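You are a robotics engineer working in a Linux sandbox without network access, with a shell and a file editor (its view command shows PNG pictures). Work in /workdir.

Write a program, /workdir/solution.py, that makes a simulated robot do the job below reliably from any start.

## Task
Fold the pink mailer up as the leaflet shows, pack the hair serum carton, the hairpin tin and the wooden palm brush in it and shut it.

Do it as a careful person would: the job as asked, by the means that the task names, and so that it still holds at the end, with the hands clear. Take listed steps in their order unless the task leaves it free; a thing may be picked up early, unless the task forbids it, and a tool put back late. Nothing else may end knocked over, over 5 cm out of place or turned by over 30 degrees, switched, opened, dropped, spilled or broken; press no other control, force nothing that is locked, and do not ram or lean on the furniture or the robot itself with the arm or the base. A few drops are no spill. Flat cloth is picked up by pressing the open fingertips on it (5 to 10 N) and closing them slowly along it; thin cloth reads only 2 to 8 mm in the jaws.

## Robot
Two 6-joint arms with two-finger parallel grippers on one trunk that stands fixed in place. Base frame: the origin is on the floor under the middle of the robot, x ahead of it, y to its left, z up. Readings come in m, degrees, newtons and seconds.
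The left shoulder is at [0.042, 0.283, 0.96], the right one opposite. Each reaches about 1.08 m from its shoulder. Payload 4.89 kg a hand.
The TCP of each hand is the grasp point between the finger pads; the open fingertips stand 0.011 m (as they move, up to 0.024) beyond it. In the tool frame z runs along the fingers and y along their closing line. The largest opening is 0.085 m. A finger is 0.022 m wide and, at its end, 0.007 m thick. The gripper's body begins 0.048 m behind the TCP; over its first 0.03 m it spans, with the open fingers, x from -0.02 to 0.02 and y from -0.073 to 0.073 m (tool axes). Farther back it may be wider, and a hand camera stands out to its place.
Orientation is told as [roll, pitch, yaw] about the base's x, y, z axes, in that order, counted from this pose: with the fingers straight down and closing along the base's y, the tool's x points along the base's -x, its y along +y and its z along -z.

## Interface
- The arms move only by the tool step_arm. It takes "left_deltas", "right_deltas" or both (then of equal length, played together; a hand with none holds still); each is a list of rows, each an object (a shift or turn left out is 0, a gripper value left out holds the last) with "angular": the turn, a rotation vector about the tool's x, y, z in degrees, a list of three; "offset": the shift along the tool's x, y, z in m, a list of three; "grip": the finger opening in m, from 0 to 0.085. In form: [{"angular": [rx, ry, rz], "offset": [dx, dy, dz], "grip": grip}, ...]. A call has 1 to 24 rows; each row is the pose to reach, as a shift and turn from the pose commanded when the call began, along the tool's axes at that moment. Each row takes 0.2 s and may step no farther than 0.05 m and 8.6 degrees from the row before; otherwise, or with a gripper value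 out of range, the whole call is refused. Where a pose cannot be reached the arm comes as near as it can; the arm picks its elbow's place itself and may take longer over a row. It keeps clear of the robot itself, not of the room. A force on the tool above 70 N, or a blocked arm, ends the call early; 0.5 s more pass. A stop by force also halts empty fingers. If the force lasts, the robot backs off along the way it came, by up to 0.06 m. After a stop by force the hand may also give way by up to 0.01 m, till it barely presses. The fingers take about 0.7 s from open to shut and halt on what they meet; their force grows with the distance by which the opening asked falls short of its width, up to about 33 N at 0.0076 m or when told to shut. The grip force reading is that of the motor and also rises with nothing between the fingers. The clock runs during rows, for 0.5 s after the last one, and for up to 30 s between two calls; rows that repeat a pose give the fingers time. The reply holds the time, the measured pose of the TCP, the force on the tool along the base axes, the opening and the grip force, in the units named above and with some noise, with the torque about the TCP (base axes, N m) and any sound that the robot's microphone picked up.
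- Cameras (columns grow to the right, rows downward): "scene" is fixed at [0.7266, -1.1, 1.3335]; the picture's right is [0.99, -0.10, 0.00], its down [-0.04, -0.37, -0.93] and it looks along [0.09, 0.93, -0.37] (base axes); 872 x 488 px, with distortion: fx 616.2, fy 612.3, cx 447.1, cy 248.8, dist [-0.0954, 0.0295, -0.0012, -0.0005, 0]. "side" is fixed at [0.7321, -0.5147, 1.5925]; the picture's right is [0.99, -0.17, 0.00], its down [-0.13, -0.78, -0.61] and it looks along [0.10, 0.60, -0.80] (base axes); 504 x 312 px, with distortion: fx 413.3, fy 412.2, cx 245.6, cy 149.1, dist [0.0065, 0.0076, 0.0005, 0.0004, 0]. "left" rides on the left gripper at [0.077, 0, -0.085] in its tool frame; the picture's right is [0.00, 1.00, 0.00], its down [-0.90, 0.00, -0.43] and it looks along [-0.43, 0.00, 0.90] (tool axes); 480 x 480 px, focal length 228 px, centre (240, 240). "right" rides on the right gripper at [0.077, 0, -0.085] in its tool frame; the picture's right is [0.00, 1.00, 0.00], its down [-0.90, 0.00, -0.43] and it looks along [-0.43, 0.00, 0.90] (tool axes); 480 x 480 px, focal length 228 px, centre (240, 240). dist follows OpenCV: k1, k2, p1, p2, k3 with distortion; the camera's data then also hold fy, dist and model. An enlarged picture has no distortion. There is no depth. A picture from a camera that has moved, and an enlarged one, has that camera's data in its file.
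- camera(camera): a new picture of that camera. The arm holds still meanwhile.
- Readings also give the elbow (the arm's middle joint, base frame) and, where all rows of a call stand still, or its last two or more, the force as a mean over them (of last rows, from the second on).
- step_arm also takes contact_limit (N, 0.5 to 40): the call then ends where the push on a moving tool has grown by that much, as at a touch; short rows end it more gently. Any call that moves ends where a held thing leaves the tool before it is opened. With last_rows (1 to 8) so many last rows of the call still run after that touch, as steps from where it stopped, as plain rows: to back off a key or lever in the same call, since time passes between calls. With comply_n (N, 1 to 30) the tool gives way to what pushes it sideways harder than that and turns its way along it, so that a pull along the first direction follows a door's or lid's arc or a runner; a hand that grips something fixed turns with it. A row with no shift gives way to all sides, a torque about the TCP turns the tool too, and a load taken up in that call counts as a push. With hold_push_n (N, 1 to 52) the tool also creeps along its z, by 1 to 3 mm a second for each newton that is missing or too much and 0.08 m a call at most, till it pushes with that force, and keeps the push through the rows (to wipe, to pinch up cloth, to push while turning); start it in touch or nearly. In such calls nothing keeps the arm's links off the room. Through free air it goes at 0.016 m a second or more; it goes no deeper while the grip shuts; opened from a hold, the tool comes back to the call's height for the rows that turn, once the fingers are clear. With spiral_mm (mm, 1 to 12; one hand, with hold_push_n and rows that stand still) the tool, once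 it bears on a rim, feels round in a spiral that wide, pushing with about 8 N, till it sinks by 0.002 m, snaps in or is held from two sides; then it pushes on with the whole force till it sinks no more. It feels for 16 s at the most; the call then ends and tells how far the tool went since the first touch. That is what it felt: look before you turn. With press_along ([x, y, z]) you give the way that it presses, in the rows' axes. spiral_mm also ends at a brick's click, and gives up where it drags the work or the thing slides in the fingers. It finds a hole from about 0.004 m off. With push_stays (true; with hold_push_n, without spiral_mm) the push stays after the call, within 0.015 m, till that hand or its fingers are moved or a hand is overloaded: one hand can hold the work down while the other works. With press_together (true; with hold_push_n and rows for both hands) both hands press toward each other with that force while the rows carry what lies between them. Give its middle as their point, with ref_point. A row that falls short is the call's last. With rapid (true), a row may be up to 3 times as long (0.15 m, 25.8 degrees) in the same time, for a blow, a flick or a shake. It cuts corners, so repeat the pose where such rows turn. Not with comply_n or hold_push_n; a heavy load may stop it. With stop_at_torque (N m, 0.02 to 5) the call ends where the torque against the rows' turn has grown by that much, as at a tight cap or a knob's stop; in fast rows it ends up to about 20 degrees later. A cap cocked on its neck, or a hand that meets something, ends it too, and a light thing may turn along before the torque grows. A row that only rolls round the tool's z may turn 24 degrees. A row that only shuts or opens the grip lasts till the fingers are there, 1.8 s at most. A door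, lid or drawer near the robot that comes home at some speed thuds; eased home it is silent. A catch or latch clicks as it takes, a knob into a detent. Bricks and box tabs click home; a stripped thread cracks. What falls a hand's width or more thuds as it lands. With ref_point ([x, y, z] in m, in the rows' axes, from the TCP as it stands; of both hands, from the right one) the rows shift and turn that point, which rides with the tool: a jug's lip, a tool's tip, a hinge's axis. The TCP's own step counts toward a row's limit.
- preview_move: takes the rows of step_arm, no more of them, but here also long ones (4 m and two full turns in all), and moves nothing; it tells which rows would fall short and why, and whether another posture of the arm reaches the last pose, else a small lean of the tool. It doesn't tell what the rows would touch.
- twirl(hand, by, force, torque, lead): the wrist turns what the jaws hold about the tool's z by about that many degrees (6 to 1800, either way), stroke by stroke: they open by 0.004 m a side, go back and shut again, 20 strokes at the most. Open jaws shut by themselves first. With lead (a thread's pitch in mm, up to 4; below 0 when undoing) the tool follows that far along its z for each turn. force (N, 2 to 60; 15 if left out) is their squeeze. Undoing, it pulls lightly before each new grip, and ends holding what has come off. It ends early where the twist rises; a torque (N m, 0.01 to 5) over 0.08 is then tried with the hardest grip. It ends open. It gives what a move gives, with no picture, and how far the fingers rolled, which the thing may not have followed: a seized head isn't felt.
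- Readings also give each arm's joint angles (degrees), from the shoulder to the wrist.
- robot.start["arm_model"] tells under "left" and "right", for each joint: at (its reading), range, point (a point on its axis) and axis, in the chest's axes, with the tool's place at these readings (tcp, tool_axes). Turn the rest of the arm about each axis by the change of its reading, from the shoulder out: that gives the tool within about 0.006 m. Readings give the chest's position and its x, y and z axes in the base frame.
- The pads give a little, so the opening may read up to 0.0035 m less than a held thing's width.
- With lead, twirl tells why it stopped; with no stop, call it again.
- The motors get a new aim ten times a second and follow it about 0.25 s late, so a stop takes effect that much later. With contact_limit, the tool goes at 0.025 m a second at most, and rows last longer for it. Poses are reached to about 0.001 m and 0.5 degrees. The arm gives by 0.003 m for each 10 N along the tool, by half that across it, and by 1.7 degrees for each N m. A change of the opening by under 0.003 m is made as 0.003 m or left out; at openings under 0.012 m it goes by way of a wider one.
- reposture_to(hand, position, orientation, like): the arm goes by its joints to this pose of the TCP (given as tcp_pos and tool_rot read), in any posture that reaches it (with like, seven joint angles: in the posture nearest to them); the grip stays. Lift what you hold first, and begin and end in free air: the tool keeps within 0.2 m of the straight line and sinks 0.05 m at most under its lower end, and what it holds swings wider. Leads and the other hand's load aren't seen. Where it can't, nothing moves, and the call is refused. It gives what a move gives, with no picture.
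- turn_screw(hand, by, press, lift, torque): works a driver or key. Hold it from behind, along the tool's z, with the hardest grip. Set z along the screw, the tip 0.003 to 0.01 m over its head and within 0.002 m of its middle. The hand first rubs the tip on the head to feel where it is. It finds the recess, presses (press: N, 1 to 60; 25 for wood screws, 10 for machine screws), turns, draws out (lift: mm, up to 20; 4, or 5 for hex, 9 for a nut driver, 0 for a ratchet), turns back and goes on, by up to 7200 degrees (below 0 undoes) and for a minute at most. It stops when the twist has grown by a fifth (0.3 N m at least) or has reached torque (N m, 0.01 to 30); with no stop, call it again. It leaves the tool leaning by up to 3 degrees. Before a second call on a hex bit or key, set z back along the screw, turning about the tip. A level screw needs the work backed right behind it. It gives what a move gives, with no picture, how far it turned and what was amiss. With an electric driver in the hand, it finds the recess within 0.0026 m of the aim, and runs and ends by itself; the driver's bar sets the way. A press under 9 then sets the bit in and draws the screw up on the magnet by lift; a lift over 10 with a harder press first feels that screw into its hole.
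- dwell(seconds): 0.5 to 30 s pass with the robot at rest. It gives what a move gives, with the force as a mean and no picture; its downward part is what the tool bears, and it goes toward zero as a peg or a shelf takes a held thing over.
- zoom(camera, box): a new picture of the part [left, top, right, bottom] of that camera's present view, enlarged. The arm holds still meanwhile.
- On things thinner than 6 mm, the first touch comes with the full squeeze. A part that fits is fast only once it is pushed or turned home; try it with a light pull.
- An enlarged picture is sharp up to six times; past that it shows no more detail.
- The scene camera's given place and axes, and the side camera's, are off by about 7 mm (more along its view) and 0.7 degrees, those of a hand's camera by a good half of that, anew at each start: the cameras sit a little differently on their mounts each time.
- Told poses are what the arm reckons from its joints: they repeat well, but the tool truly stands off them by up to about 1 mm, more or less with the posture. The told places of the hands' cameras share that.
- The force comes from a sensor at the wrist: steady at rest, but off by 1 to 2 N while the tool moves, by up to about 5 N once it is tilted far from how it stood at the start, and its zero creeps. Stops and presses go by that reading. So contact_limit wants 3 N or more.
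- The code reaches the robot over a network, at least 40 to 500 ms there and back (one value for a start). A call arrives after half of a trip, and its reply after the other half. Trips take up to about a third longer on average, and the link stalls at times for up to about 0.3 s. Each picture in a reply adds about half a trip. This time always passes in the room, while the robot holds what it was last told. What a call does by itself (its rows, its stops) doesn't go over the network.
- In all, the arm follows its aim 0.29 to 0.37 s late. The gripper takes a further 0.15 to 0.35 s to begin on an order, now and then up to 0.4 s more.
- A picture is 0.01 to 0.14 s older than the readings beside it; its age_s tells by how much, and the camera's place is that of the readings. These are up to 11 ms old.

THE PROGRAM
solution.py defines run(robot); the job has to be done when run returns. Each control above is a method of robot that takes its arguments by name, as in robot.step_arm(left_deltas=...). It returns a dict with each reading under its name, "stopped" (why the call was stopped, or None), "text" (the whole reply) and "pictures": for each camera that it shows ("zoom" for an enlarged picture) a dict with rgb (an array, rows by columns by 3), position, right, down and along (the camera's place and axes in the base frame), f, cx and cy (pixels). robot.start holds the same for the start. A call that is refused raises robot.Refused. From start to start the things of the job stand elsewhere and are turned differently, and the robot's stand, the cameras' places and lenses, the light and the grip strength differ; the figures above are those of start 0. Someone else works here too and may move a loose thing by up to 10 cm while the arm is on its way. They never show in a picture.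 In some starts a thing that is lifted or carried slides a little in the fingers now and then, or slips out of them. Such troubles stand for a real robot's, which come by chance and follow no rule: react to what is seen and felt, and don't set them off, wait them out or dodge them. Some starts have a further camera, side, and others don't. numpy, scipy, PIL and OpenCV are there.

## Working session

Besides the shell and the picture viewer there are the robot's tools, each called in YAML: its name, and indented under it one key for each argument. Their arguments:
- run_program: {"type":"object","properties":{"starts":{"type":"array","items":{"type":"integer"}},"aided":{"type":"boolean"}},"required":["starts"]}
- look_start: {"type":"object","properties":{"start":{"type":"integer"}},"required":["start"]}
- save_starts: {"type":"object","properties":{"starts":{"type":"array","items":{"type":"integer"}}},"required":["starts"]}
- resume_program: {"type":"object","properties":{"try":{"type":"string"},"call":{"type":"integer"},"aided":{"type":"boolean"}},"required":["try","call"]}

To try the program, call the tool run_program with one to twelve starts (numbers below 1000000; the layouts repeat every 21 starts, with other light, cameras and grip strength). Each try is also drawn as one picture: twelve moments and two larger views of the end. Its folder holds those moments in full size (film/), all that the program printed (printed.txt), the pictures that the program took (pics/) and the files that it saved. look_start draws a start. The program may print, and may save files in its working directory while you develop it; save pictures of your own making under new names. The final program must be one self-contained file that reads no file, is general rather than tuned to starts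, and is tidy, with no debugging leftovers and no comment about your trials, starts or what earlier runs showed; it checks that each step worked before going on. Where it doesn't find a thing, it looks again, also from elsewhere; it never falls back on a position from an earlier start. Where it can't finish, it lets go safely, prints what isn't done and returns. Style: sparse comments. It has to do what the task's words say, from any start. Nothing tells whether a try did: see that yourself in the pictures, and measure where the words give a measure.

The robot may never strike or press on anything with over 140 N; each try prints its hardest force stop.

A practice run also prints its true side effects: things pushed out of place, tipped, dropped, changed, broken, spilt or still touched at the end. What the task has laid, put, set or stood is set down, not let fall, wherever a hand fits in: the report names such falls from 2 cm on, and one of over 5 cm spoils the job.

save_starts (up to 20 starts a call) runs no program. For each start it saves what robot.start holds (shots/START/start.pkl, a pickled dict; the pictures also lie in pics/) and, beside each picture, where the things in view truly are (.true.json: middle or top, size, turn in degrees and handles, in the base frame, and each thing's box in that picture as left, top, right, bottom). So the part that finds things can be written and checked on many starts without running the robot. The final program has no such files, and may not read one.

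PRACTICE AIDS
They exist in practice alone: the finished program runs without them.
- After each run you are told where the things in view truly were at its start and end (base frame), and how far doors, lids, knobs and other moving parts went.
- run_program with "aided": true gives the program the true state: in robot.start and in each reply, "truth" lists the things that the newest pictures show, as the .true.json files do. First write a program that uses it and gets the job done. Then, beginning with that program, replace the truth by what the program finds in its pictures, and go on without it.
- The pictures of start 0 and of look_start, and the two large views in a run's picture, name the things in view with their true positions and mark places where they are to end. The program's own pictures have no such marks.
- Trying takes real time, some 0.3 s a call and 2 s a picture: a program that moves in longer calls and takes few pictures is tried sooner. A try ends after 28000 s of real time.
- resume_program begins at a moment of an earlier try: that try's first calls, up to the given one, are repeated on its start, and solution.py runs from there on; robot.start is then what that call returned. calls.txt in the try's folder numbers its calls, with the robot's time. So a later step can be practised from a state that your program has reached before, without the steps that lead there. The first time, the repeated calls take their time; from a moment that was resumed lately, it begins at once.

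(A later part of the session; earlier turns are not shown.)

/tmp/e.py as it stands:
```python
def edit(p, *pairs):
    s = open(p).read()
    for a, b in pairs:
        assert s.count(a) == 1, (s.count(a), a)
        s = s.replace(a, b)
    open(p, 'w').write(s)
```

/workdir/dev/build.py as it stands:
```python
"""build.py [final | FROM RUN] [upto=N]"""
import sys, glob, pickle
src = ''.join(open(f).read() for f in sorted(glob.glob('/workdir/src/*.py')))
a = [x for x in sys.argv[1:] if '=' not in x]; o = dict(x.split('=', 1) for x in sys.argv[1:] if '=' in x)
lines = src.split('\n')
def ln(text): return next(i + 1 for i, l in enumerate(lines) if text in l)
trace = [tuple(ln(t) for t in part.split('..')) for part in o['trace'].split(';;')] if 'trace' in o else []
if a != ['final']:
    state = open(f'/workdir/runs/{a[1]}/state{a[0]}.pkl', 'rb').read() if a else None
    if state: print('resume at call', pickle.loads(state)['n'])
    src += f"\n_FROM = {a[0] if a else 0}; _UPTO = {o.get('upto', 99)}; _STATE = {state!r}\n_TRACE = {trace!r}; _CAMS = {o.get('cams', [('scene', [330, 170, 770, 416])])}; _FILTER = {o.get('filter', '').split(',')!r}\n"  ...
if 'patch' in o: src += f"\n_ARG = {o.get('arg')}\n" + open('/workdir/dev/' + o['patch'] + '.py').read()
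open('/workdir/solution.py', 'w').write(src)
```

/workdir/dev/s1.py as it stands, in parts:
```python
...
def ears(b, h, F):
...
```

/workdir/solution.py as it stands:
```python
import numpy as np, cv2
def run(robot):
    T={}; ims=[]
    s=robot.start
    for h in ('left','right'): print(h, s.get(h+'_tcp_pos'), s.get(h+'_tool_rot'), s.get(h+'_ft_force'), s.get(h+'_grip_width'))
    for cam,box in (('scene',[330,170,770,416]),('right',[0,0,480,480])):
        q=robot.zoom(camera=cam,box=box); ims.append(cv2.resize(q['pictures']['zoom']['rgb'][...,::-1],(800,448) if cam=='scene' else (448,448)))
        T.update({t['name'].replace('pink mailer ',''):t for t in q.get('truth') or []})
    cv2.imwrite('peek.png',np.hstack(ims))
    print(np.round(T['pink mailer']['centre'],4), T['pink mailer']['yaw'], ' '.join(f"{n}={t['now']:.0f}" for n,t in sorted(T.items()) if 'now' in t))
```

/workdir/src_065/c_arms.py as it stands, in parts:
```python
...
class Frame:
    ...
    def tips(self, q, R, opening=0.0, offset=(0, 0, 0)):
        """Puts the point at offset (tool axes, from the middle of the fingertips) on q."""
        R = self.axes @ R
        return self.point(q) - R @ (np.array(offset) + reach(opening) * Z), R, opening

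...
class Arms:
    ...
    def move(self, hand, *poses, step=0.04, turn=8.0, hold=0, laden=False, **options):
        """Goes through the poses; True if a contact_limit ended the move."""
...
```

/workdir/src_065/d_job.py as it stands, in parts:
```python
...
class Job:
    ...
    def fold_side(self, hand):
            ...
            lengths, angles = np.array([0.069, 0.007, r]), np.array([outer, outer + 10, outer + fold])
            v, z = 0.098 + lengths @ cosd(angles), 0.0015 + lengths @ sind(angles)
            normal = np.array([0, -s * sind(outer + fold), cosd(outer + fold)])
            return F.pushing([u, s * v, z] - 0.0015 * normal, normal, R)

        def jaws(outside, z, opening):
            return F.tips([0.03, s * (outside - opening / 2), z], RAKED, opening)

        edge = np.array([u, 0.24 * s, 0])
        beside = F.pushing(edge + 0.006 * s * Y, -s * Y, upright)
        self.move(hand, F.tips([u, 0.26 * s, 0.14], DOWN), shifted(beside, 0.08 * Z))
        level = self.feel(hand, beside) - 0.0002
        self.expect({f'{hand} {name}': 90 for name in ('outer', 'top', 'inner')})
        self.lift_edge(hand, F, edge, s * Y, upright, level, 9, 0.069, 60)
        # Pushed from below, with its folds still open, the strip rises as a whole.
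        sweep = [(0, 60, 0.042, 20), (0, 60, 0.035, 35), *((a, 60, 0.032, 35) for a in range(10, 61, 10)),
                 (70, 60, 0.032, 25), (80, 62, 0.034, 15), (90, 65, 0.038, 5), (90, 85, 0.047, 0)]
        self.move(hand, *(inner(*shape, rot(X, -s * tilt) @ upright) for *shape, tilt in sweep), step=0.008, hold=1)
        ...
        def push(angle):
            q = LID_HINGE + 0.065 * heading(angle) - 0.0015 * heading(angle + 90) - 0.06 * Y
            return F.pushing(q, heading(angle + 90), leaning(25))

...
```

```bash
cd /workdir && cat dev/replay.py dev/mkstate.py dev/hook.py; cat /tmp/e.py; cat runs/065_start213/printed.txt; sed -n 155,200p runs/065_start213/calls.txt | tr '\n' ';'
```

```text
import sys; A=sys.argv; sys.argv=['x']
exec(open('/workdir/dev/surv.py').read().split("def one")[0])
def calib(d):
    fs=sorted(glob.glob(d+'/pics/*_zoom.png'))[:8]
    views=[View(load(f),'left' if i<4 else 'right',np.zeros(6),np.zeros(2)) for i,f in enumerate(fs)]
    box=search(views[:2],{**FLAT,'x':.76,'y':.18,'yaw':0.},(),range(-180,180,20))
    job=Job.__new__(Job); job.errors={h:np.zeros(6) for h in SIDE}
    job.box=job.calibrate(views+[views[3],views[7]],box); return job
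def views(job,d,hand,*ns): return [View(load(f'{d}/pics/{n:03d}_zoom.png'),hand,job.errors[hand],job.tints[hand]) for n in ns]
def show(b,keys): return f"({b['x']:.4f},{b['y']:.4f},{b['yaw']:.1f}) "+' '.join(f"{''.join(w[0] for w in k.split()) if ' ' in k else k}={b[k]:.0f}" for k in keys)
"""mkstate.py RUN STEP LOOKNO CALL -> runs/RUN_x/stateSTEP.pkl"""
import sys, pickle, os
run, step, no, call = sys.argv[1:5]
d = pickle.load(open(f'/workdir/runs/{run}/state{step}.pkl', 'rb')); l = pickle.load(open(f'/workdir/runs/{run}/look{int(no):02d}.pkl', 'rb'))
d.update(n=int(call), aim=None, box=l['box'], seen=dict(l['box']), loose=l['loose'], holds={'left': None, 'right': None})
os.makedirs('/workdir/runs/000_x', exist_ok=True); pickle.dump(d, open(f'/workdir/runs/000_x/state{step}.pkl', 'wb')); os.utime('/workdir/runs/000_x', (0, 0))


# ======== development hook (not part of the final program)
import pickle as _pk, sys as _sys, time as _time, os as _os
_LOG = open('log.txt', 'w'); _print = print; _S = {'n': 0, 'truth': {}, 'views': [], 'looks': 0, 't': 0}
def _log(*a): _LOG.write(' '.join(str(x) for x in a) + '\n'); _LOG.flush()
def print(*a): _log('>>>', *a); _print(*a)
_NAMES = {'front wall': 'front', 'back wall': 'back', 'lid': 'lid', 'tuck flap': 'tuck'}
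for _s in SIDE:
    _NAMES.update({f'{_s} {a}': f'{_s} {b}' for a, b in (('front ear', 'front ear'), ('back ear', 'back ear'), ('outer wall', 'outer'), ('wall top', 'top'), ('inner wall', 'inner'), ('lid wing', 'wing'))})
def _short(n): return ''.join(w[0] for w in n.split()) if ' ' in n else n[:2]
class _Proxy:
    def __init__(s, robot): s._r = robot; s.start = robot.start; s.Refused = robot.Refused
    def __getattr__(s, name):
        f = getattr(s._r, name)
        def call(**k):
            r = f(**k); _S['n'] += 1; _S['t'] = r.get('time_s', _S['t'])
            if name == 'zoom':
                for t in r.get('truth') or []: _S['truth'][t['name'].replace('pink mailer ', '')] = t
            else:
                fr = _sys._getframe(1)
                while fr and fr.f_code.co_name in ('move', '_split', '_drop', 'dwell', 'call', 'view', 'park', 'press'): fr = fr.f_back
                extra = [l for l in r['text'].split('\n') if l and not l.startswith(('left_', 'right_', 'time_s', 'chest', 'left joints', 'right joints', 'stopped in', 'stops so far'))]
                h = 'left' if 'left_deltas' in k else 'right'; F = np.round(r[h + '_ft_force']).astype(int)
                line = f"   [{_S['n']}] {fr.f_code.co_name}:{fr.f_lineno} {h[0]} F={F} w={r[h + '_grip_width'] * 1000:.1f} z={(r[h + '_tcp_pos'][2] - .74) * 1000:.1f} o={np.round(r[OTHER[h] + '_ft_force']).astype(int)} {(r['stopped'] or '')[:70]} {';'.join(extra)[:120]}"
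                if any(a <= fr.f_lineno <= b for a, b in _TRACE):
                    T = {}
                    for cam, box in _CAMS:
                        q = s._r.zoom(camera=cam, box=box); _S['n'] += 1
                        T.update({t['name'].replace('pink mailer ', ''): t for t in q.get('truth') or []})
                    line += ' | ' + ' '.join(f"{_short(_NAMES[n])}={t['now']:.1f}" for n, t in sorted(T.items()) if n in _NAMES and any(w in _NAMES[n] for w in _FILTER))
                    if 'pink mailer' in T: line += f" m={np.round(np.array(T['pink mailer']['centre']) * 1000, 1)}"
                    _log(line)
                _ALL.write(line + '\n'); _ALL.flush()
                if extra or r['stopped'] and 'held thing' not in r['stopped'] and 'contact_limit' not in k: _log(line)
            return r
        return call
_ALL = open('all.txt', 'w')
def _compare(job, tag):
    T = _S['truth']; b = job.box; s = ''
    if 'pink mailer' in T:
        m = T['pink mailer']; s = f"d=({(b['x'] - m['centre'][0]) * 1000:.1f},{(b['y'] - m['centre'][1]) * 1000:.1f},{wrap(b['yaw'] - m['yaw'] - 90, 180):.1f})"
    tr = {_NAMES[n]: t['now'] for n, t in T.items() if n in _NAMES}
    for n in FLAT:
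        if n in job.loose or n in tr and abs(tr[n] - b[n]) > 5: s += f" {_short(n)}={b[n]:.0f}" + (f"/{tr[n]:.0f}" if n in tr else '')
    a = agreement(_S['views'], b) if _S['views'] else (0, 0)
    _log(f"  [{_S['n']}] {tag} ({b['x']:.3f},{b['y']:.3f},{b['yaw']:.0f}) ag={a[0]:.2f}/{len(_S['views'])} {s}")
_picture = Job.picture
_settle = Arms.settle
def _set(self, hand):
    d = (self.pose(hand)[0] - self.aim[hand][0]) * 1000; a = Rotation.from_matrix(self.pose(hand)[1] @ self.aim[hand][1].T).as_rotvec(degrees=True)
    _ALL.write(f'drift {hand[0]} {np.round(d, 1)} {np.linalg.norm(d):.1f} {np.linalg.norm(a):.2f}\n'); _settle(self, hand)
Arms.settle = _set
def _pic(self, hand, window=WIDE):
    v = _picture(self, hand, window); _S['views'].append(v); return v
Job.picture = _pic
def _dump(job, before, tag):
    _S['looks'] += 1
    _pk.dump({'tag': tag, 'before': before, 'box': job.box, 'loose': job.loose, 'truth': _S['truth'], 'errors': job.errors, 'tints': job.tints,
              'views': [(v.camera, v.told, v.f, v.centre) for v in _S['views']]}, open(f"look{_S['looks']:02d}.pkl", 'wb'))
def _wrap(name):
    f = getattr(Job, name)
    def g(self, *a):
        _S['truth'] = {}; _S['views'] = []; before = dict(self.box or {})
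        try: return f(self, *a)
        finally:
            if self.box:
                if name == 'confirm':
                    ag = agreement(_S['views'], self.box, 0.006); _ALL.write(f'confirm {ag}\n')
                    if ag[1] > 0.13 or ag[0] < 0.4: _log(f"  [{_S['n']}] confirm {a} {ag[0]:.2f} {ag[1]:.2f}")
                else: _compare(self, name + ''.join(' ' + x[0] for x in a[:1]))
                _dump(self, before, name)
    setattr(Job, name, g)
for _n in ('look', 'survey', 'confirm'): _wrap(_n)
_spot = spot_good; _GN = {'carton': 'hair serum carton', 'tin': 'hairpin tin', 'brush': 'wooden palm brush'}
def spot_good(view, name, foot):
    it, sh = _spot(view, name, foot); t = _S['truth'].get(_GN[name])
    _log(f"  [{_S['n']}] {name} ({it['x']:.3f},{it['y']:.3f},{it['yaw']:.0f}) sh={sh:.2f}" + (f" d=({(it['x'] - t['centre'][0]) * 1000:.0f},{(it['y'] - t['centre'][1]) * 1000:.0f},{wrap(it['yaw'] - t['yaw'] - 90, 180):.0f}) z={t['foot_top_z']} tilt={t['tilt']}" if t else ''))
    return it, sh
_attempt = Job.attempt; _KEEP = ('errors', 'tints', 'box', 'seen', 'loose', 'holds', 'latched', 'packed')
def _att(self, step, *a):
    i = _S['step'] = _S.get('step', -1) + 1
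    if i < _FROM: return
    if i > _UPTO: raise GiveUp('dev stop')
    if i == _FROM and _STATE:
        d = _pk.loads(_STATE); _S['n'] = d['n']; self.arms.aim = d['aim'] or self.arms.aim; self.__dict__.update({k: d[k] for k in _KEEP if k in d})
        self.arms.dwell(0.5)
        self.packed = list(self.packed)
        if not d['aim']: self.withdraw(); self.look('left'); self.park('left')
        if 'seen' not in d: self.seen = dict(self.box)
    if i: self.arms.dwell(0.5) if 'left_tcp_pos' not in self.arms.reply else 0
    _pk.dump({'n': _S['n'], 'aim': self.arms.aim, **{k: getattr(self, k) for k in _KEEP}}, open(f'state{i}.pkl', 'wb'))
    _log(f"== {i} {step.__name__} {' '.join(a)} call {_S['n']} t={_S['t']:.0f}")
    return _attempt(self, step, *a)
Job.attempt = _att
_init = Arms.__init__
def _ini(self, robot):
    if 'left_tcp_pos' not in robot.start: robot.start = robot.dwell(seconds=0.5)
    _init(self, robot)
Arms.__init__ = _ini
_run = run
def run(robot): _run(_Proxy(robot))
_move = Arms.move
def _split(self, hand, *poses, **k):
    no = _sys._getframe(1).f_lineno
    if len(poses) > 1 and any(a <= no <= b for a, b in _TRACE):
        for p in poses: r = _move(self, hand, p, **{**k, 'hold': max(1, k.get('hold', 0) if p is poses[-1] else 1)})
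        return r
    return _move(self, hand, *poses, **k)
Arms.move = _split
def edit(p, *pairs):
    s = open(p).read()
    for a, b in pairs:
        assert s.count(a) == 1, (s.count(a), a)
        s = s.replace(a, b)
    open(p, 'w').write(s)
Setback: the right side wall is not between the fingers
Setback: the right side wall is not between the fingers
Setback: the right side wall is not between the fingers
Setback: the right side wall is not between the fingers
Setback: the right side wall is not between the fingers
Gave up (the right side wall is not between the fingers). Not done: the right side, the left side, packing the carton, packing the tin, packing the brush, the left wing, the tuck, the right wing, shutting the lid
155 332.4 s step_arm;156 332.5 s zoom;157 334.5 s step_arm;158 334.6 s zoom;159 339.0 s step_arm;160 340.3 s step_arm;161 342.0 s step_arm;162 343.3 s step_arm;163 345.0 s step_arm;164 346.3 s step_arm;165 347.6 s step_arm;166 348.9 s step_arm;167 352.6 s step_arm;168 354.1 s step_arm;169 358.1 s step_arm;170 363.6 s step_arm;171 367.1 s step_arm;172 371.0 s step_arm;173 372.7 s step_arm;174 373.6 s step_arm;175 377.9 s step_arm;176 380.2 s step_arm;177 382.1 s step_arm;178 383.0 s step_arm;179 385.1 s step_arm;180 386.8 s step_arm;181 387.7 s step_arm;182 389.8 s step_arm;183 391.5 s step_arm;184 395.2 s step_arm;185 397.7 s step_arm;186 400.1 s step_arm;187 400.1 s zoom;188 402.1 s step_arm;189 402.2 s zoom;190 405.6 s step_arm;191 407.3 s step_arm;192 408.8 s step_arm;193 408.9 s zoom;194 412.7 s step_arm;195 415.4 s step_arm;196 416.7 s step_arm;197 418.0 s step_arm;198 419.4 s step_arm;199 420.7 s step_arm;200 422.0 s step_arm;
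```

```bash
cd /workdir && sed -n 120,159p runs/065_start213/calls.txt | tr '\n' ';'; echo; ls runs/065_start213/pics | tr '\n' ' ' | cut -c1-1500; echo; cat runs/066_start213/log.txt 2>/dev/null | sed -n 1,40p; cat dev/surv.py | head -30
```

```text
120 258.7 s step_arm;121 261.8 s step_arm;122 263.5 s step_arm;123 266.8 s step_arm;124 266.9 s zoom;125 270.7 s step_arm;126 273.2 s step_arm;127 277.1 s step_arm;128 282.6 s step_arm;129 283.9 s step_arm;130 286.2 s step_arm;131 288.7 s step_arm;132 294.2 s step_arm;133 295.6 s step_arm;134 297.9 s step_arm;135 299.0 s step_arm;136 302.7 s step_arm;137 302.9 s zoom;138 304.9 s step_arm;139 305.0 s zoom;140 306.9 s step_arm;141 308.4 s step_arm;142 308.5 s zoom;143 312.3 s step_arm;144 314.8 s step_arm;145 315.7 s step_arm;146 317.8 s step_arm;147 319.5 s step_arm;148 320.8 s step_arm;149 322.1 s step_arm;150 323.4 s step_arm;151 324.8 s step_arm;152 326.1 s step_arm;153 327.4 s step_arm;154 328.7 s step_arm;155 332.4 s step_arm;156 332.5 s zoom;157 334.5 s step_arm;158 334.6 s zoom;159 339.0 s step_arm;
000_left.json 000_left.png 000_right.json 000_right.png 000_scene.json 000_scene.png 000_side.json 000_side.png 003_zoom.json 003_zoom.png 006_zoom.json 006_zoom.png 008_zoom.json 008_zoom.png 011_zoom.json 011_zoom.png 015_zoom.json 015_zoom.png 017_zoom.json 017_zoom.png 020_zoom.json 020_zoom.png 022_zoom.json 022_zoom.png 028_zoom.json 028_zoom.png 031_zoom.json 031_zoom.png 077_zoom.json 077_zoom.png 079_zoom.json 079_zoom.png 082_zoom.json 082_zoom.png 094_zoom.json 094_zoom.png 096_zoom.json 096_zoom.png 098_zoom.json 098_zoom.png 117_zoom.json 117_zoom.png 120_zoom.json 120_zoom.png 122_zoom.json 122_zoom.png 129_zoom.json 129_zoom.png 131_zoom.json 131_zoom.png 144_zoom.json 144_zoom.png 146_zoom.json 146_zoom.png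 154_zoom.json 154_zoom.png 169_zoom.json 169_zoom.png 172_zoom.json 172_zoom.png 175_zoom.json 175_zoom.png 190_zoom.json 190_zoom.png 192_zoom.json 192_zoom.png 224_zoom.json 224_zoom.png 226_zoom.json 226_zoom.png 231_zoom.json 231_zoom.png 243_zoom.json 243_zoom.png 245_zoom.json 245_zoom.png 324_zoom.json 324_zoom.png 326_zoom.json 326_zoom.png 330_zoom.json 330_zoom.png 341_zoom.json 341_zoom.png 344_zoom.json 344_zoom.png 376_zoom.json 376_zoom.png 378_zoom.json 378_zoom.png 382_zoom.json 382_zoom.png 393_zoom.json 393_zoom.png 395_zoom.json 395_zoom.png 427_zoom.json 427_zoom.png 429_zoom.json 429_zoom.png 433_zoom.json 433_zoom.png 445_zoom.json 445_zoom.png 447_zoom.json 447_zoom.png 

== 0 g  call 0 t=0
  [18] survey (0.777,0.218,-6) ag=0.96/8 d=(0.0,0.7,0.4)
== 1 fold_front  call 18 t=33
  [63] look l (0.781,0.218,-5) ag=0.96/2 d=(0.8,1.1,-0.2) fr=90/90 lfe=-26/-26 rfe=-25/-26
== 2 fold_back  call 63 t=123
  [76] look l (0.674,0.281,-90) ag=0.97/2 d=(-0.1,0.6,0.2) fr=90/90 lfe=-25/-26 rfe=-26/-26
  [95] look l (0.676,0.283,-91) ag=0.94/2 d=(0.4,0.9,0.5) fr=79/79 ba=85/85 li=-37/-36 lfe=-25/-25 lbe=-30/-30 rfe=-26/-26 rbe=-27/-26
== 3 fold_ears right call 95 t=202
  [105] look r (0.701,0.211,-0) ag=0.89/2 d=(0.4,0.9,-0.1) fr=90/90 ba=82/81 li=-37/-36 lfe=-26/-25 lbe=-30/-30 rfe=-26/-25 rbe=-26
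  [118] look r (0.702,0.212,-0) ag=0.89/2 d=(0.8,2.3,-0.1) fr=90/90 ba=77/78 li=-36/-36 lfe=-26/-25 lbe=-30/-29 rfe=89/87 rbe=86/84
== 4 fold_ears left call 118 t=254
  [140] look l (0.702,0.211,0) ag=0.90/2 d=(0.6,0.8,0.0) fr=90/90 ba=76/76 li=-37/-36 lfe=88/86 lbe=83/82 rfe=89/87 rbe=85/84
== 5 fold_side right call 140 t=306
  [159] look r (0.706,0.213,-0) ag=0.89/2 d=(-0.2,1.7,-0.1) fr=94/93 ba=91/92 li=-36/-36 lfe=90/90 lbe=91/90 rfe=89/87 rbe=86/84
   [196] latch:937 r F=[-6 -8 40] w=9.5 z=36.9 o=[0 1 0]  heard: click
>>> Gave up (dev stop). Not done: the left side, packing the carton, packing the tin, packing the brush, the left wing, the tuck, the right wing, shutting the lid
import sys,glob,json,cv2,numpy as np
sys.path.insert(0,'/workdir')
ns={}
exec(''.join(open(f).read() for f in sorted(glob.glob('/workdir/src/*.py'))),ns)
globals().update(ns)
def load(f):
    j=json.load(open(f[:-4]+'.json')); j['rgb']=cv2.imread(f)[...,::-1].copy(); return j
def one(a):
    d,off=a
    fs=sorted(glob.glob(d+'/pics/*_zoom.png'))[off:off+8]
    views=[View(load(f),'left' if i<4 else 'right',np.zeros(6),np.zeros(2)) for i,f in enumerate(fs)]
    box=search(views[:2],{**FLAT,'x':.76,'y':.18,'yaw':0.},(),range(-180,180,20))
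    tints={}
    for hand in SIDE:
        own=[v for v in views if v.camera==hand]
        card=[(v.cover(mailer_shape(box))>0)&(v.light>70) for v in own]
        col=np.concatenate([np.column_stack([v.red[k],v.blue[k]]) for v,k in zip(own,card)])
        tints[hand]=np.median(col,axis=0)-(0.31,0.02)
        for v in own: v.balance(tints[hand])
    errors={h:np.zeros(6) for h in SIDE}
    box=fit(views,box,{'x':.02,'y':.02,'yaw':5},errors)
    if len(sys.argv)>2 and sys.argv[-1]=='pic':
        cv2.imwrite('/tmp/m.png',np.vstack([np.hstack([cv2.resize(np.uint8((v.pink+1)*127),(300,300)) for v in views[i:i+4]]) for i in (0,4)]))
    return f"{d[5:]}+{off} "+' '.join(f'{agreement([v],box)[0]:.2f}' for v in views)+' tints '+str(np.round(np.concatenate(list(tints.values())),2))+' err '+str(np.round([[np.linalg.norm(e[:3])*1000,np.degrees(np.linalg.norm(e[3:]))] for e in errors.values()],1).ravel())
if __name__=='__main__':
    from multiprocessing import Pool
    jobs=[(d,0) for d in sorted(glob.glob(sys.argv[1]))]
    if len(sys.argv)>2 and sys.argv[2].isdigit(): jobs=[(d,int(sys.argv[2])) for d,_ in jobs]
    with Pool(4) as p:
        for r in p.imap(one,jobs): print(r)
```

```bash
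cd /workdir && python3 - <<'E'
exec(open('/tmp/e.py').read())
edit('src/d_job.py',
("""        edge = np.array([u, 0.24 * s, 0])
""","""        def ears(v, z=0.0185):
            return F.tips([0, s * v, z], rot(X, -55 * s) @ rot(Z, 90 * s) @ DOWN, 0.03)

        if self.box[hand + ' outer'] < 15:
            # An ear that overhangs the crease would hold the wall down, so both get another push.
            self.move(hand, ears(0.17, 0.13), ears(0.14))
            self.move(hand, ears(0.088), ears(0.088), ears(0.14), ears(0.17, 0.09), step=0.012)
        edge = np.array([u, 0.24 * s, 0])
"""))
E
mkdir -p runs/000_x && cp runs/066_start213/state5.pkl runs/000_x/state5.pkl && touch -d 1970-01-02 runs/000_x && python3 dev/build.py 5 000_x upto=6 "trace=ears(0.17, 0.13)..ears(0.088), ears" filter=ear,outer && cat dev/last.sh dev/brief.sh
```

```text
resume at call 140
#!/bin/bash
# last.sh [N runs] [width]
for d in $(ls -dtr /workdir/runs/* | tail -${1:-1}); do echo "##### $d"; grep -v -E '^(Setback|The mailer|Gave up)' $d/printed.txt | tail -12; cut -c1-${2:-200} $d/log.txt; done
#!/bin/bash
# brief.sh [N runs]: only what is unusual
for d in $(ls -dtr /workdir/runs/* | tail -${1:-1}); do echo "##### $d"; grep -v -E '^(Setback|The mailer|Gave up)' $d/printed.txt | tail -12
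python3 - $d <<'PY'
import sys,re
L=open(sys.argv[1]+'/log.txt').read().split('\n'); step=''; shown=None; last=''
for l in L:
    if l.startswith('=='): step=l; continue
    odd = l.startswith('>>>') or 'confirm' in l or ('heard' in l and 'click' not in l) or 'reach' in l or 'stopped' in l and 'held thing' not in l
    m=re.search(r'ag=([\d.]+)/(\d) d=\(([-\d.]+),([-\d.]+),([-\d.]+)\)',l)
    if m and (float(m[1])<0.78 or max(abs(float(m[i])) for i in (3,4))>2.5 or abs(float(m[5]))>1.5): odd=True
    if any(abs(int(a)-int(b))>8 for a,b in re.findall(r'=(-?\d+)/(-?\d+) ?',re.sub(r'ag=\S+','',l))): odd=True
    m=re.search(r'sh=([\d.]+) d=\(([-\d.]+),([-\d.]+),([-\d.]+)\).*tilt=(\d+)',l)
    if m and (float(m[1])<0.45 or max(abs(float(m[i])) for i in (2,3))>3 or abs(float(m[4]))>6 or int(m[5])>3): odd=True
    if 'click' in l: print('   click', re.search(r'F=\[.*?\] w=\S+',l)[0], end=';')
    if odd:
        if shown!=step: print('\n'+step); shown=step
        if l.startswith('>>> Setback') and last and 'look' in last: print('  (prev)'+last[:190])
        print(l[:190]); last=''
    else: last=l
print()
PY
done
```

resume_program:
  try: "065_start213"
  call: 139
  aided: true

```text
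start 213: the program ran to its end; ended at 538 s after 131 calls; force stops 0; side effects: none; picture: runs/073_start213/film.png
truly, at the start (base frame, m): pink mailer middle [0.777, 0.217, 0.741], turned -96.0 degrees; hair serum carton middle [0.814, -0.171, 0.757], turned -100.0 degrees; pink mailer inside top [0.781, 0.216, 0.743], turned -96.0 degrees; hairpin tin middle [0.73, -0.163, 0.756], turned -93.0 degrees; wooden palm brush middle [0.899, -0.179, 0.757], turned -90.0 degrees; pink mailer left front ear middle [0.705, 0.342, 0.741], turned to -0.0 degrees (shut 90.0, open 0.0); pink mailer front wall middle [0.692, 0.225, 0.741], turned to 0.0 degrees (shut 90.0, open 0.0); pink mailer left outer wall middle [0.79, 0.349, 0.741], turned to -0.0 degrees (shut 90.0, open 0.0); pink mailer left wall top middle [0.794, 0.387, 0.741], turned to -0.0 degrees (shut 90.0, open 0.0); pink mailer left inner wall middle [0.797, 0.424, 0.741], turned to -0.0 degrees (shut 90.0, open 0.0); pink mailer right front ear middle [0.681, 0.108, 0.741], turned to -0.0 degrees (shut 90.0, open 0.0); pink mailer left back ear middle [0.873, 0.326, 0.741], turned to 0.0 degrees (shut 90.0, open 0.0); goods board middle [0.814, -0.171, 0.744], turned -96.0 degrees; pink mailer back wall middle [0.863, 0.208, 0.741], turned to -0.0 degrees (shut 90.0, open 0.0); pink mailer right outer wall middle [0.764, 0.084, 0.741], turned to -0.0 degrees (shut 90.0, open 0.0); pink mailer right inner wall middle [0.757, 0.01, 0.741], turned to -0.0 degrees (shut 90.0, open 0.0)
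truly, at the end (base frame, m): pink mailer middle [0.707, 0.214, 0.741], turned -90.0 degrees; hair serum carton middle [0.814, -0.171, 0.757], turned -100.0 degrees; pink mailer inside top [0.711, 0.214, 0.743], turned -90.0 degrees; hairpin tin middle [0.73, -0.163, 0.756], turned -93.0 degrees; wooden palm brush middle [0.899, -0.179, 0.757], turned -90.0 degrees; pink mailer left wall top middle [0.708, 0.309, 0.81], turned to 93.5 degrees (shut 90.0, open 0.0); pink mailer left front ear middle [0.679, 0.309, 0.774], turned to 89.5 degrees (shut 90.0, open 0.0); pink mailer left outer wall middle [0.708, 0.313, 0.776], turned to 89.6 degrees (shut 90.0, open 0.0); pink mailer left inner wall middle [0.708, 0.306, 0.776], turned to 85.9 degrees (shut 90.0, open 0.0); pink mailer left lid wing middle [0.789, 0.326, 0.85], turned to 0.1 degrees (shut 90.0, open 0.0); pink mailer front wall middle [0.656, 0.214, 0.776], turned to 90.7 degrees (shut 90.0, open 0.0); pink mailer left back ear middle [0.737, 0.309, 0.775], turned to 89.5 degrees (shut 90.0, open 0.0); pink mailer lid middle [0.789, 0.214, 0.851], turned to -36.2 degrees (shut 90.0, open 0.0); pink mailer tuck flap middle [0.837, 0.214, 0.916], turned to -0.0 degrees (shut 90.0, open 0.0); pink mailer back wall middle [0.759, 0.214, 0.776], turned to 89.8 degrees (shut 90.0, open 0.0); pink mailer right wall top middle [0.707, 0.119, 0.81], turned to 93.3 degrees (shut 90.0, open 0.0)
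truly, parts that move: pink mailer left front ear turns from 90 (shut) to 0 (open) degrees: -0 at the start, -27.1 to 158 on the way, 89.5 at the end; pink mailer front wall turns from 90 (shut) to 0 (open) degrees: 0 at the start, 0 to 92.8 on the way, 90.7 at the end; pink mailer left outer wall turns from 90 (shut) to 0 (open) degrees: -0 at the start, -0.1 to 90.4 on the way, 89.6 at the end; pink mailer left wall top turns from 90 (shut) to 0 (open) degrees: -0 at the start, -0 to 94.8 on the way, 93.5 at the end; pink mailer left inner wall turns from 90 (shut) to 0 (open) degrees: -0 at the start, -0 to 133.7 on the way, 85.9 at the end; pink mailer right front ear turns from 90 (shut) to 0 (open) degrees: -0 at the start, -0 to 115.5 on the way, 89.5 at the end; pink mailer left back ear turns from 90 (shut) to 0 (open) degrees: 0 at the start, -29.8 to 149.9 on the way, 89.5 at the end; pink mailer back wall turns from 90 (shut) to 0 (open) degrees: -0 at the start, -0 to 92.7 on the way, 89.8 at the end
Gave up (dev stop). Not done: packing the carton, packing the tin, packing the brush, the left wing, the tuck, the right wing, shutting the lid
```

```bash
cd /workdir && dev/last.sh 1 260
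```

```text
##### /workdir/runs/073_start213
== 5 fold_side right call 141 t=306
  [160] look r (0.705,0.213,-0) ag=0.87/2 d=(0.1,2.1,-0.0) fr=93/93 ba=90/90 li=-36/-36 lfe=90/90 lbe=92/90 rfe=89/68 rbe=87/85
   [161] fold_side:902 r F=[-2  0  2] w=30.4 z=143.5 o=[-8  2 28]   | lbe=90.0 lfe=90.0 lo=0.2 rfe=68.4 m=[705. 211. 741.]
   [163] fold_side:902 r F=[-2  0  3] w=30.4 z=31.8 o=[-8  1 28]   | lbe=90.0 lfe=90.0 lo=0.2 rbe=85.0 rfe=68.4 ro=0.0 m=[705. 211. 741.]
   [165] fold_side:903 r F=[-2 -1  2] w=30.4 z=32.0 o=[-3  7 25]   | lbe=91.1 lfe=91.2 lo=0.2 rbe=111.2 rfe=114.9 ro=0.0 m=[706. 214. 741.]
   [167] fold_side:903 r F=[-2 -2  2] w=30.4 z=31.6 o=[-5  6 26]   | lbe=91.2 lfe=91.3 lo=0.2 rbe=111.9 rfe=115.5 ro=0.0 m=[706. 214. 741.]
   [169] fold_side:903 r F=[-2  0  2] w=30.4 z=32.1 o=[-4  6 24]   | lbe=91.2 lfe=91.3 lo=0.2 rbe=85.1 rfe=104.3 ro=0.0 m=[706. 214. 741.]
   [171] fold_side:903 r F=[-2  0  2] w=30.4 z=103.5 o=[-4  5 26]   | lbe=91.2 lfe=91.3 lo=0.2 ro=0.0 m=[707. 214. 741.]
   [209] latch:944 r F=[-1 -2  6] w=9.5 z=36.5 o=[0 0 0] stopped in row 3 (right hand): the held thing left the tool; the comma heard: click
== 6 fold_side left call 213 t=432
  [217] look l (0.709,0.214,1) ag=0.84/2 d=(0.6,-0.0,-0.3) li=-35/-36 lfe=89/87 lbe=85/82
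   [218] fold_side:902 l F=[0 0 2] w=30.4 z=142.8 o=[-2 -2  9]   | rbe=89.5 rfe=89.5 ro=89.7 m=[708. 214. 743.]
   [220] fold_side:902 l F=[0 0 2] w=30.4 z=31.8 o=[-2 -2 10]   | lbe=82.2 lfe=86.9 lo=-0.0 rbe=89.5 rfe=89.5 ro=89.7 m=[708. 214. 743.]
   [222] fold_side:903 l F=[0 1 1] w=30.4 z=32.0 o=[-1 -2 10]   | lbe=114.0 lfe=114.9 lo=-0.0 rbe=89.5 rfe=89.5 ro=89.7 m=[709. 214. 743.]
   [224] fold_side:903 l F=[0 1 2] w=30.4 z=31.9 o=[-1 -3 10]   | lbe=114.0 lfe=114.9 lo=-0.0 rbe=89.5 rfe=89.5 ro=89.7 m=[709. 214. 743.]
   [226] fold_side:903 l F=[0 0 2] w=30.4 z=31.8 o=[-2 -3 10]   | lbe=82.4 lfe=87.1 lo=-0.0 rbe=89.5 rfe=89.5 ro=89.7 m=[709. 214. 742.]
   [228] fold_side:903 l F=[0 0 2] w=30.4 z=103.3 o=[-1 -3 10]   | lo=-0.0 rbe=89.5 rfe=89.5 ro=89.7 m=[709. 215. 742.]
   [260] latch:944 l F=[-1  1 21] w=9.5 z=36.6 o=[-1 -1  1]  heard: click
>>> Gave up (dev stop). Not done: packing the carton, packing the tin, packing the brush, the left wing, the tuck, the right wing, shutting the lid
```

```bash
cd /workdir && python3 - <<'E'
exec(open('/tmp/e.py').read())
edit('src/d_job.py',
("""            self.move(hand, ears(0.17, 0.13), ears(0.14))
            self.move(hand, ears(0.088), ears(0.088), ears(0.14), ears(0.17, 0.09), step=0.012)
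""","""            self.move(hand, ears(0.17, 0.13), ears(0.14))
            self.move(hand, ears(0.088 if self.tries else 0.096), step=0.012, hold=2)
            self.move(hand, ears(0.14), ears(0.17, 0.09), step=0.02)
"""))
E
python3 dev/build.py 5 000_x upto=5 "trace=ears(0.17, 0.13)..ears(0.14), ears(0.17" filter=ear,outer,front
```

```text
resume at call 140
```

resume_program:
  try: "065_start213"
  call: 139
  aided: true

```text
start 213: the program ran to its end; ended at 444 s after 77 calls; force stops 0; side effects: none; picture: runs/074_start213/film.png
truly, at the start (base frame, m): pink mailer middle [0.777, 0.217, 0.741], turned -96.0 degrees; hair serum carton middle [0.814, -0.171, 0.757], turned -100.0 degrees; pink mailer inside top [0.781, 0.216, 0.743], turned -96.0 degrees; hairpin tin middle [0.73, -0.163, 0.756], turned -93.0 degrees; wooden palm brush middle [0.899, -0.179, 0.757], turned -90.0 degrees; pink mailer left front ear middle [0.705, 0.342, 0.741], turned to -0.0 degrees (shut 90.0, open 0.0); pink mailer front wall middle [0.692, 0.225, 0.741], turned to 0.0 degrees (shut 90.0, open 0.0); pink mailer left outer wall middle [0.79, 0.349, 0.741], turned to -0.0 degrees (shut 90.0, open 0.0); pink mailer left wall top middle [0.794, 0.387, 0.741], turned to -0.0 degrees (shut 90.0, open 0.0); pink mailer left inner wall middle [0.797, 0.424, 0.741], turned to -0.0 degrees (shut 90.0, open 0.0); pink mailer right front ear middle [0.681, 0.108, 0.741], turned to -0.0 degrees (shut 90.0, open 0.0); pink mailer left back ear middle [0.873, 0.326, 0.741], turned to 0.0 degrees (shut 90.0, open 0.0); goods board middle [0.814, -0.171, 0.744], turned -96.0 degrees; pink mailer back wall middle [0.863, 0.208, 0.741], turned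 to -0.0 degrees (shut 90.0, open 0.0); pink mailer right outer wall middle [0.764, 0.084, 0.741], turned to -0.0 degrees (shut 90.0, open 0.0); pink mailer right inner wall middle [0.757, 0.01, 0.741], turned to -0.0 degrees (shut 90.0, open 0.0)
truly, at the end (base frame, m): pink mailer middle [0.706, 0.214, 0.741], turned -89.0 degrees; hair serum carton middle [0.814, -0.171, 0.757], turned -100.0 degrees; pink mailer inside top [0.71, 0.214, 0.743], turned -89.0 degrees; hairpin tin middle [0.73, -0.163, 0.756], turned -93.0 degrees; wooden palm brush middle [0.899, -0.179, 0.757], turned -90.0 degrees; pink mailer left front ear middle [0.677, 0.309, 0.774], turned to 86.9 degrees (shut 90.0, open 0.0); pink mailer left lid wing middle [0.785, 0.327, 0.85], turned to 0.1 degrees (shut 90.0, open 0.0); pink mailer left inner wall middle [0.704, 0.421, 0.742], turned to -0.0 degrees (shut 90.0, open 0.0); pink mailer left wall top middle [0.704, 0.384, 0.742], turned to -0.0 degrees (shut 90.0, open 0.0); pink mailer left outer wall middle [0.705, 0.347, 0.742], turned to 0.0 degrees (shut 90.0, open 0.0); pink mailer left back ear middle [0.734, 0.312, 0.774], turned to 82.2 degrees (shut 90.0, open 0.0); pink mailer front wall middle [0.655, 0.213, 0.776], turned to 91.0 degrees (shut 90.0, open 0.0); pink mailer lid middle [0.787, 0.215, 0.851], turned to -36.4 degrees (shut 90.0, open 0.0); pink mailer tuck flap middle [0.835, 0.215, 0.916], turned to -0.0 degrees (shut 90.0, open 0.0); pink mailer back wall middle [0.758, 0.214, 0.776], turned to 90.1 degrees (shut 90.0, open 0.0); pink mailer right wall top middle [0.707, 0.118, 0.81], turned to 93.5 degrees (shut 90.0, open 0.0)
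truly, parts that move: pink mailer left front ear turns from 90 (shut) to 0 (open) degrees: -0 at the start, -0 to 91.3 on the way, 86.9 at the end; pink mailer front wall turns from 90 (shut) to 0 (open) degrees: 0 at the start, 0 to 92.7 on the way, 91 at the end; pink mailer left outer wall turns from 90 (shut) to 0 (open) degrees: -0 at the start, -0 to 0.2 on the way, 0 at the end; pink mailer left wall top turns from 90 (shut) to 0 (open) degrees: -0 at the start, -0 to -0 on the way, -0 at the end; pink mailer left inner wall turns from 90 (shut) to 0 (open) degrees: -0 at the start, -0 to -0 on the way, -0 at the end; pink mailer right front ear turns from 90 (shut) to 0 (open) degrees: -0 at the start, -0 to 96.8 on the way, 89.5 at the end; pink mailer left back ear turns from 90 (shut) to 0 (open) degrees: 0 at the start, 0 to 91.1 on the way, 82.2 at the end; pink mailer back wall turns from 90 (shut) to 0 (open) degrees: -0 at the start, -0 to 92.7 on the way, 90.1 at the end
Gave up (dev stop). Not done: the left side, packing the carton, packing the tin, packing the brush, the left wing, the tuck, the right wing, shutting the lid
```

```bash
cd /workdir && dev/last.sh 1 260
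```

```text
##### /workdir/runs/074_start213
== 5 fold_side right call 141 t=306
  [160] look r (0.706,0.213,-0) ag=0.88/2 d=(0.6,2.2,-0.1) fr=94/93 ba=91/91 li=-36/-36 lfe=90/90 lbe=91/90 rfe=89/68 rbe=86/85
   [161] fold_side:902 r F=[-2  0  3] w=30.4 z=143.0 o=[-8  1 27]   | fr=92.7 lbe=90.0 lfe=90.0 lo=0.2 rfe=68.4 m=[706. 211. 741.]
   [163] fold_side:902 r F=[-2  0  3] w=30.4 z=32.1 o=[-8  1 27]   | fr=92.7 lbe=90.0 lfe=90.0 lo=0.2 rbe=85.0 rfe=68.4 ro=0.0 m=[706. 211. 741.]
   [165] fold_side:903 r F=[-2 -6  4] w=30.8 z=33.3 o=[-5  5 28]   | fr=92.7 lbe=90.7 lfe=90.8 lo=0.2 rbe=98.1 rfe=96.6 ro=0.0 m=[706. 213. 741.]
   [167] fold_side:904 r F=[-3  0  2] w=30.4 z=32.4 o=[-4  5 27]   | fr=92.7 lbe=90.8 lfe=90.9 lo=0.2 rbe=85.1 rfe=96.8 ro=0.0 m=[706. 213. 741.]
   [169] fold_side:904 r F=[-2  0  2] w=30.4 z=104.1 o=[-3  4 24]   | fr=92.7 lbe=90.8 lfe=90.9 lo=0.2 ro=0.0 m=[706. 213. 741.]
   [207] latch:945 r F=[-1 -1  6] w=9.5 z=36.5 o=[0 0 0] stopped in row 3 (right hand): the held thing left the tool; the comma heard: click
>>> Gave up (dev stop). Not done: the left side, packing the carton, packing the tin, packing the brush, the left wing, the tuck, the right wing, shutting the lid
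```

```bash
cd /workdir && python3 dev/build.py final && diff final_065.py solution.py; python3 -m pyflakes solution.py 2>/dev/null; cp solution.py final_075.py; cp -r src src_075
```

```text
896a897,904
>         def ears(v, z=0.0185):
>             return F.tips([0, s * v, z], rot(X, -55 * s) @ rot(Z, 90 * s) @ DOWN, 0.03)
> 
>         if self.box[hand + ' outer'] < 15:
>             # An ear that overhangs the crease would hold the wall down, so both get another push.
>             self.move(hand, ears(0.17, 0.13), ears(0.14))
>             self.move(hand, ears(0.088 if self.tries else 0.096), step=0.012, hold=2)
>             self.move(hand, ears(0.14), ears(0.17, 0.09), step=0.02)
```

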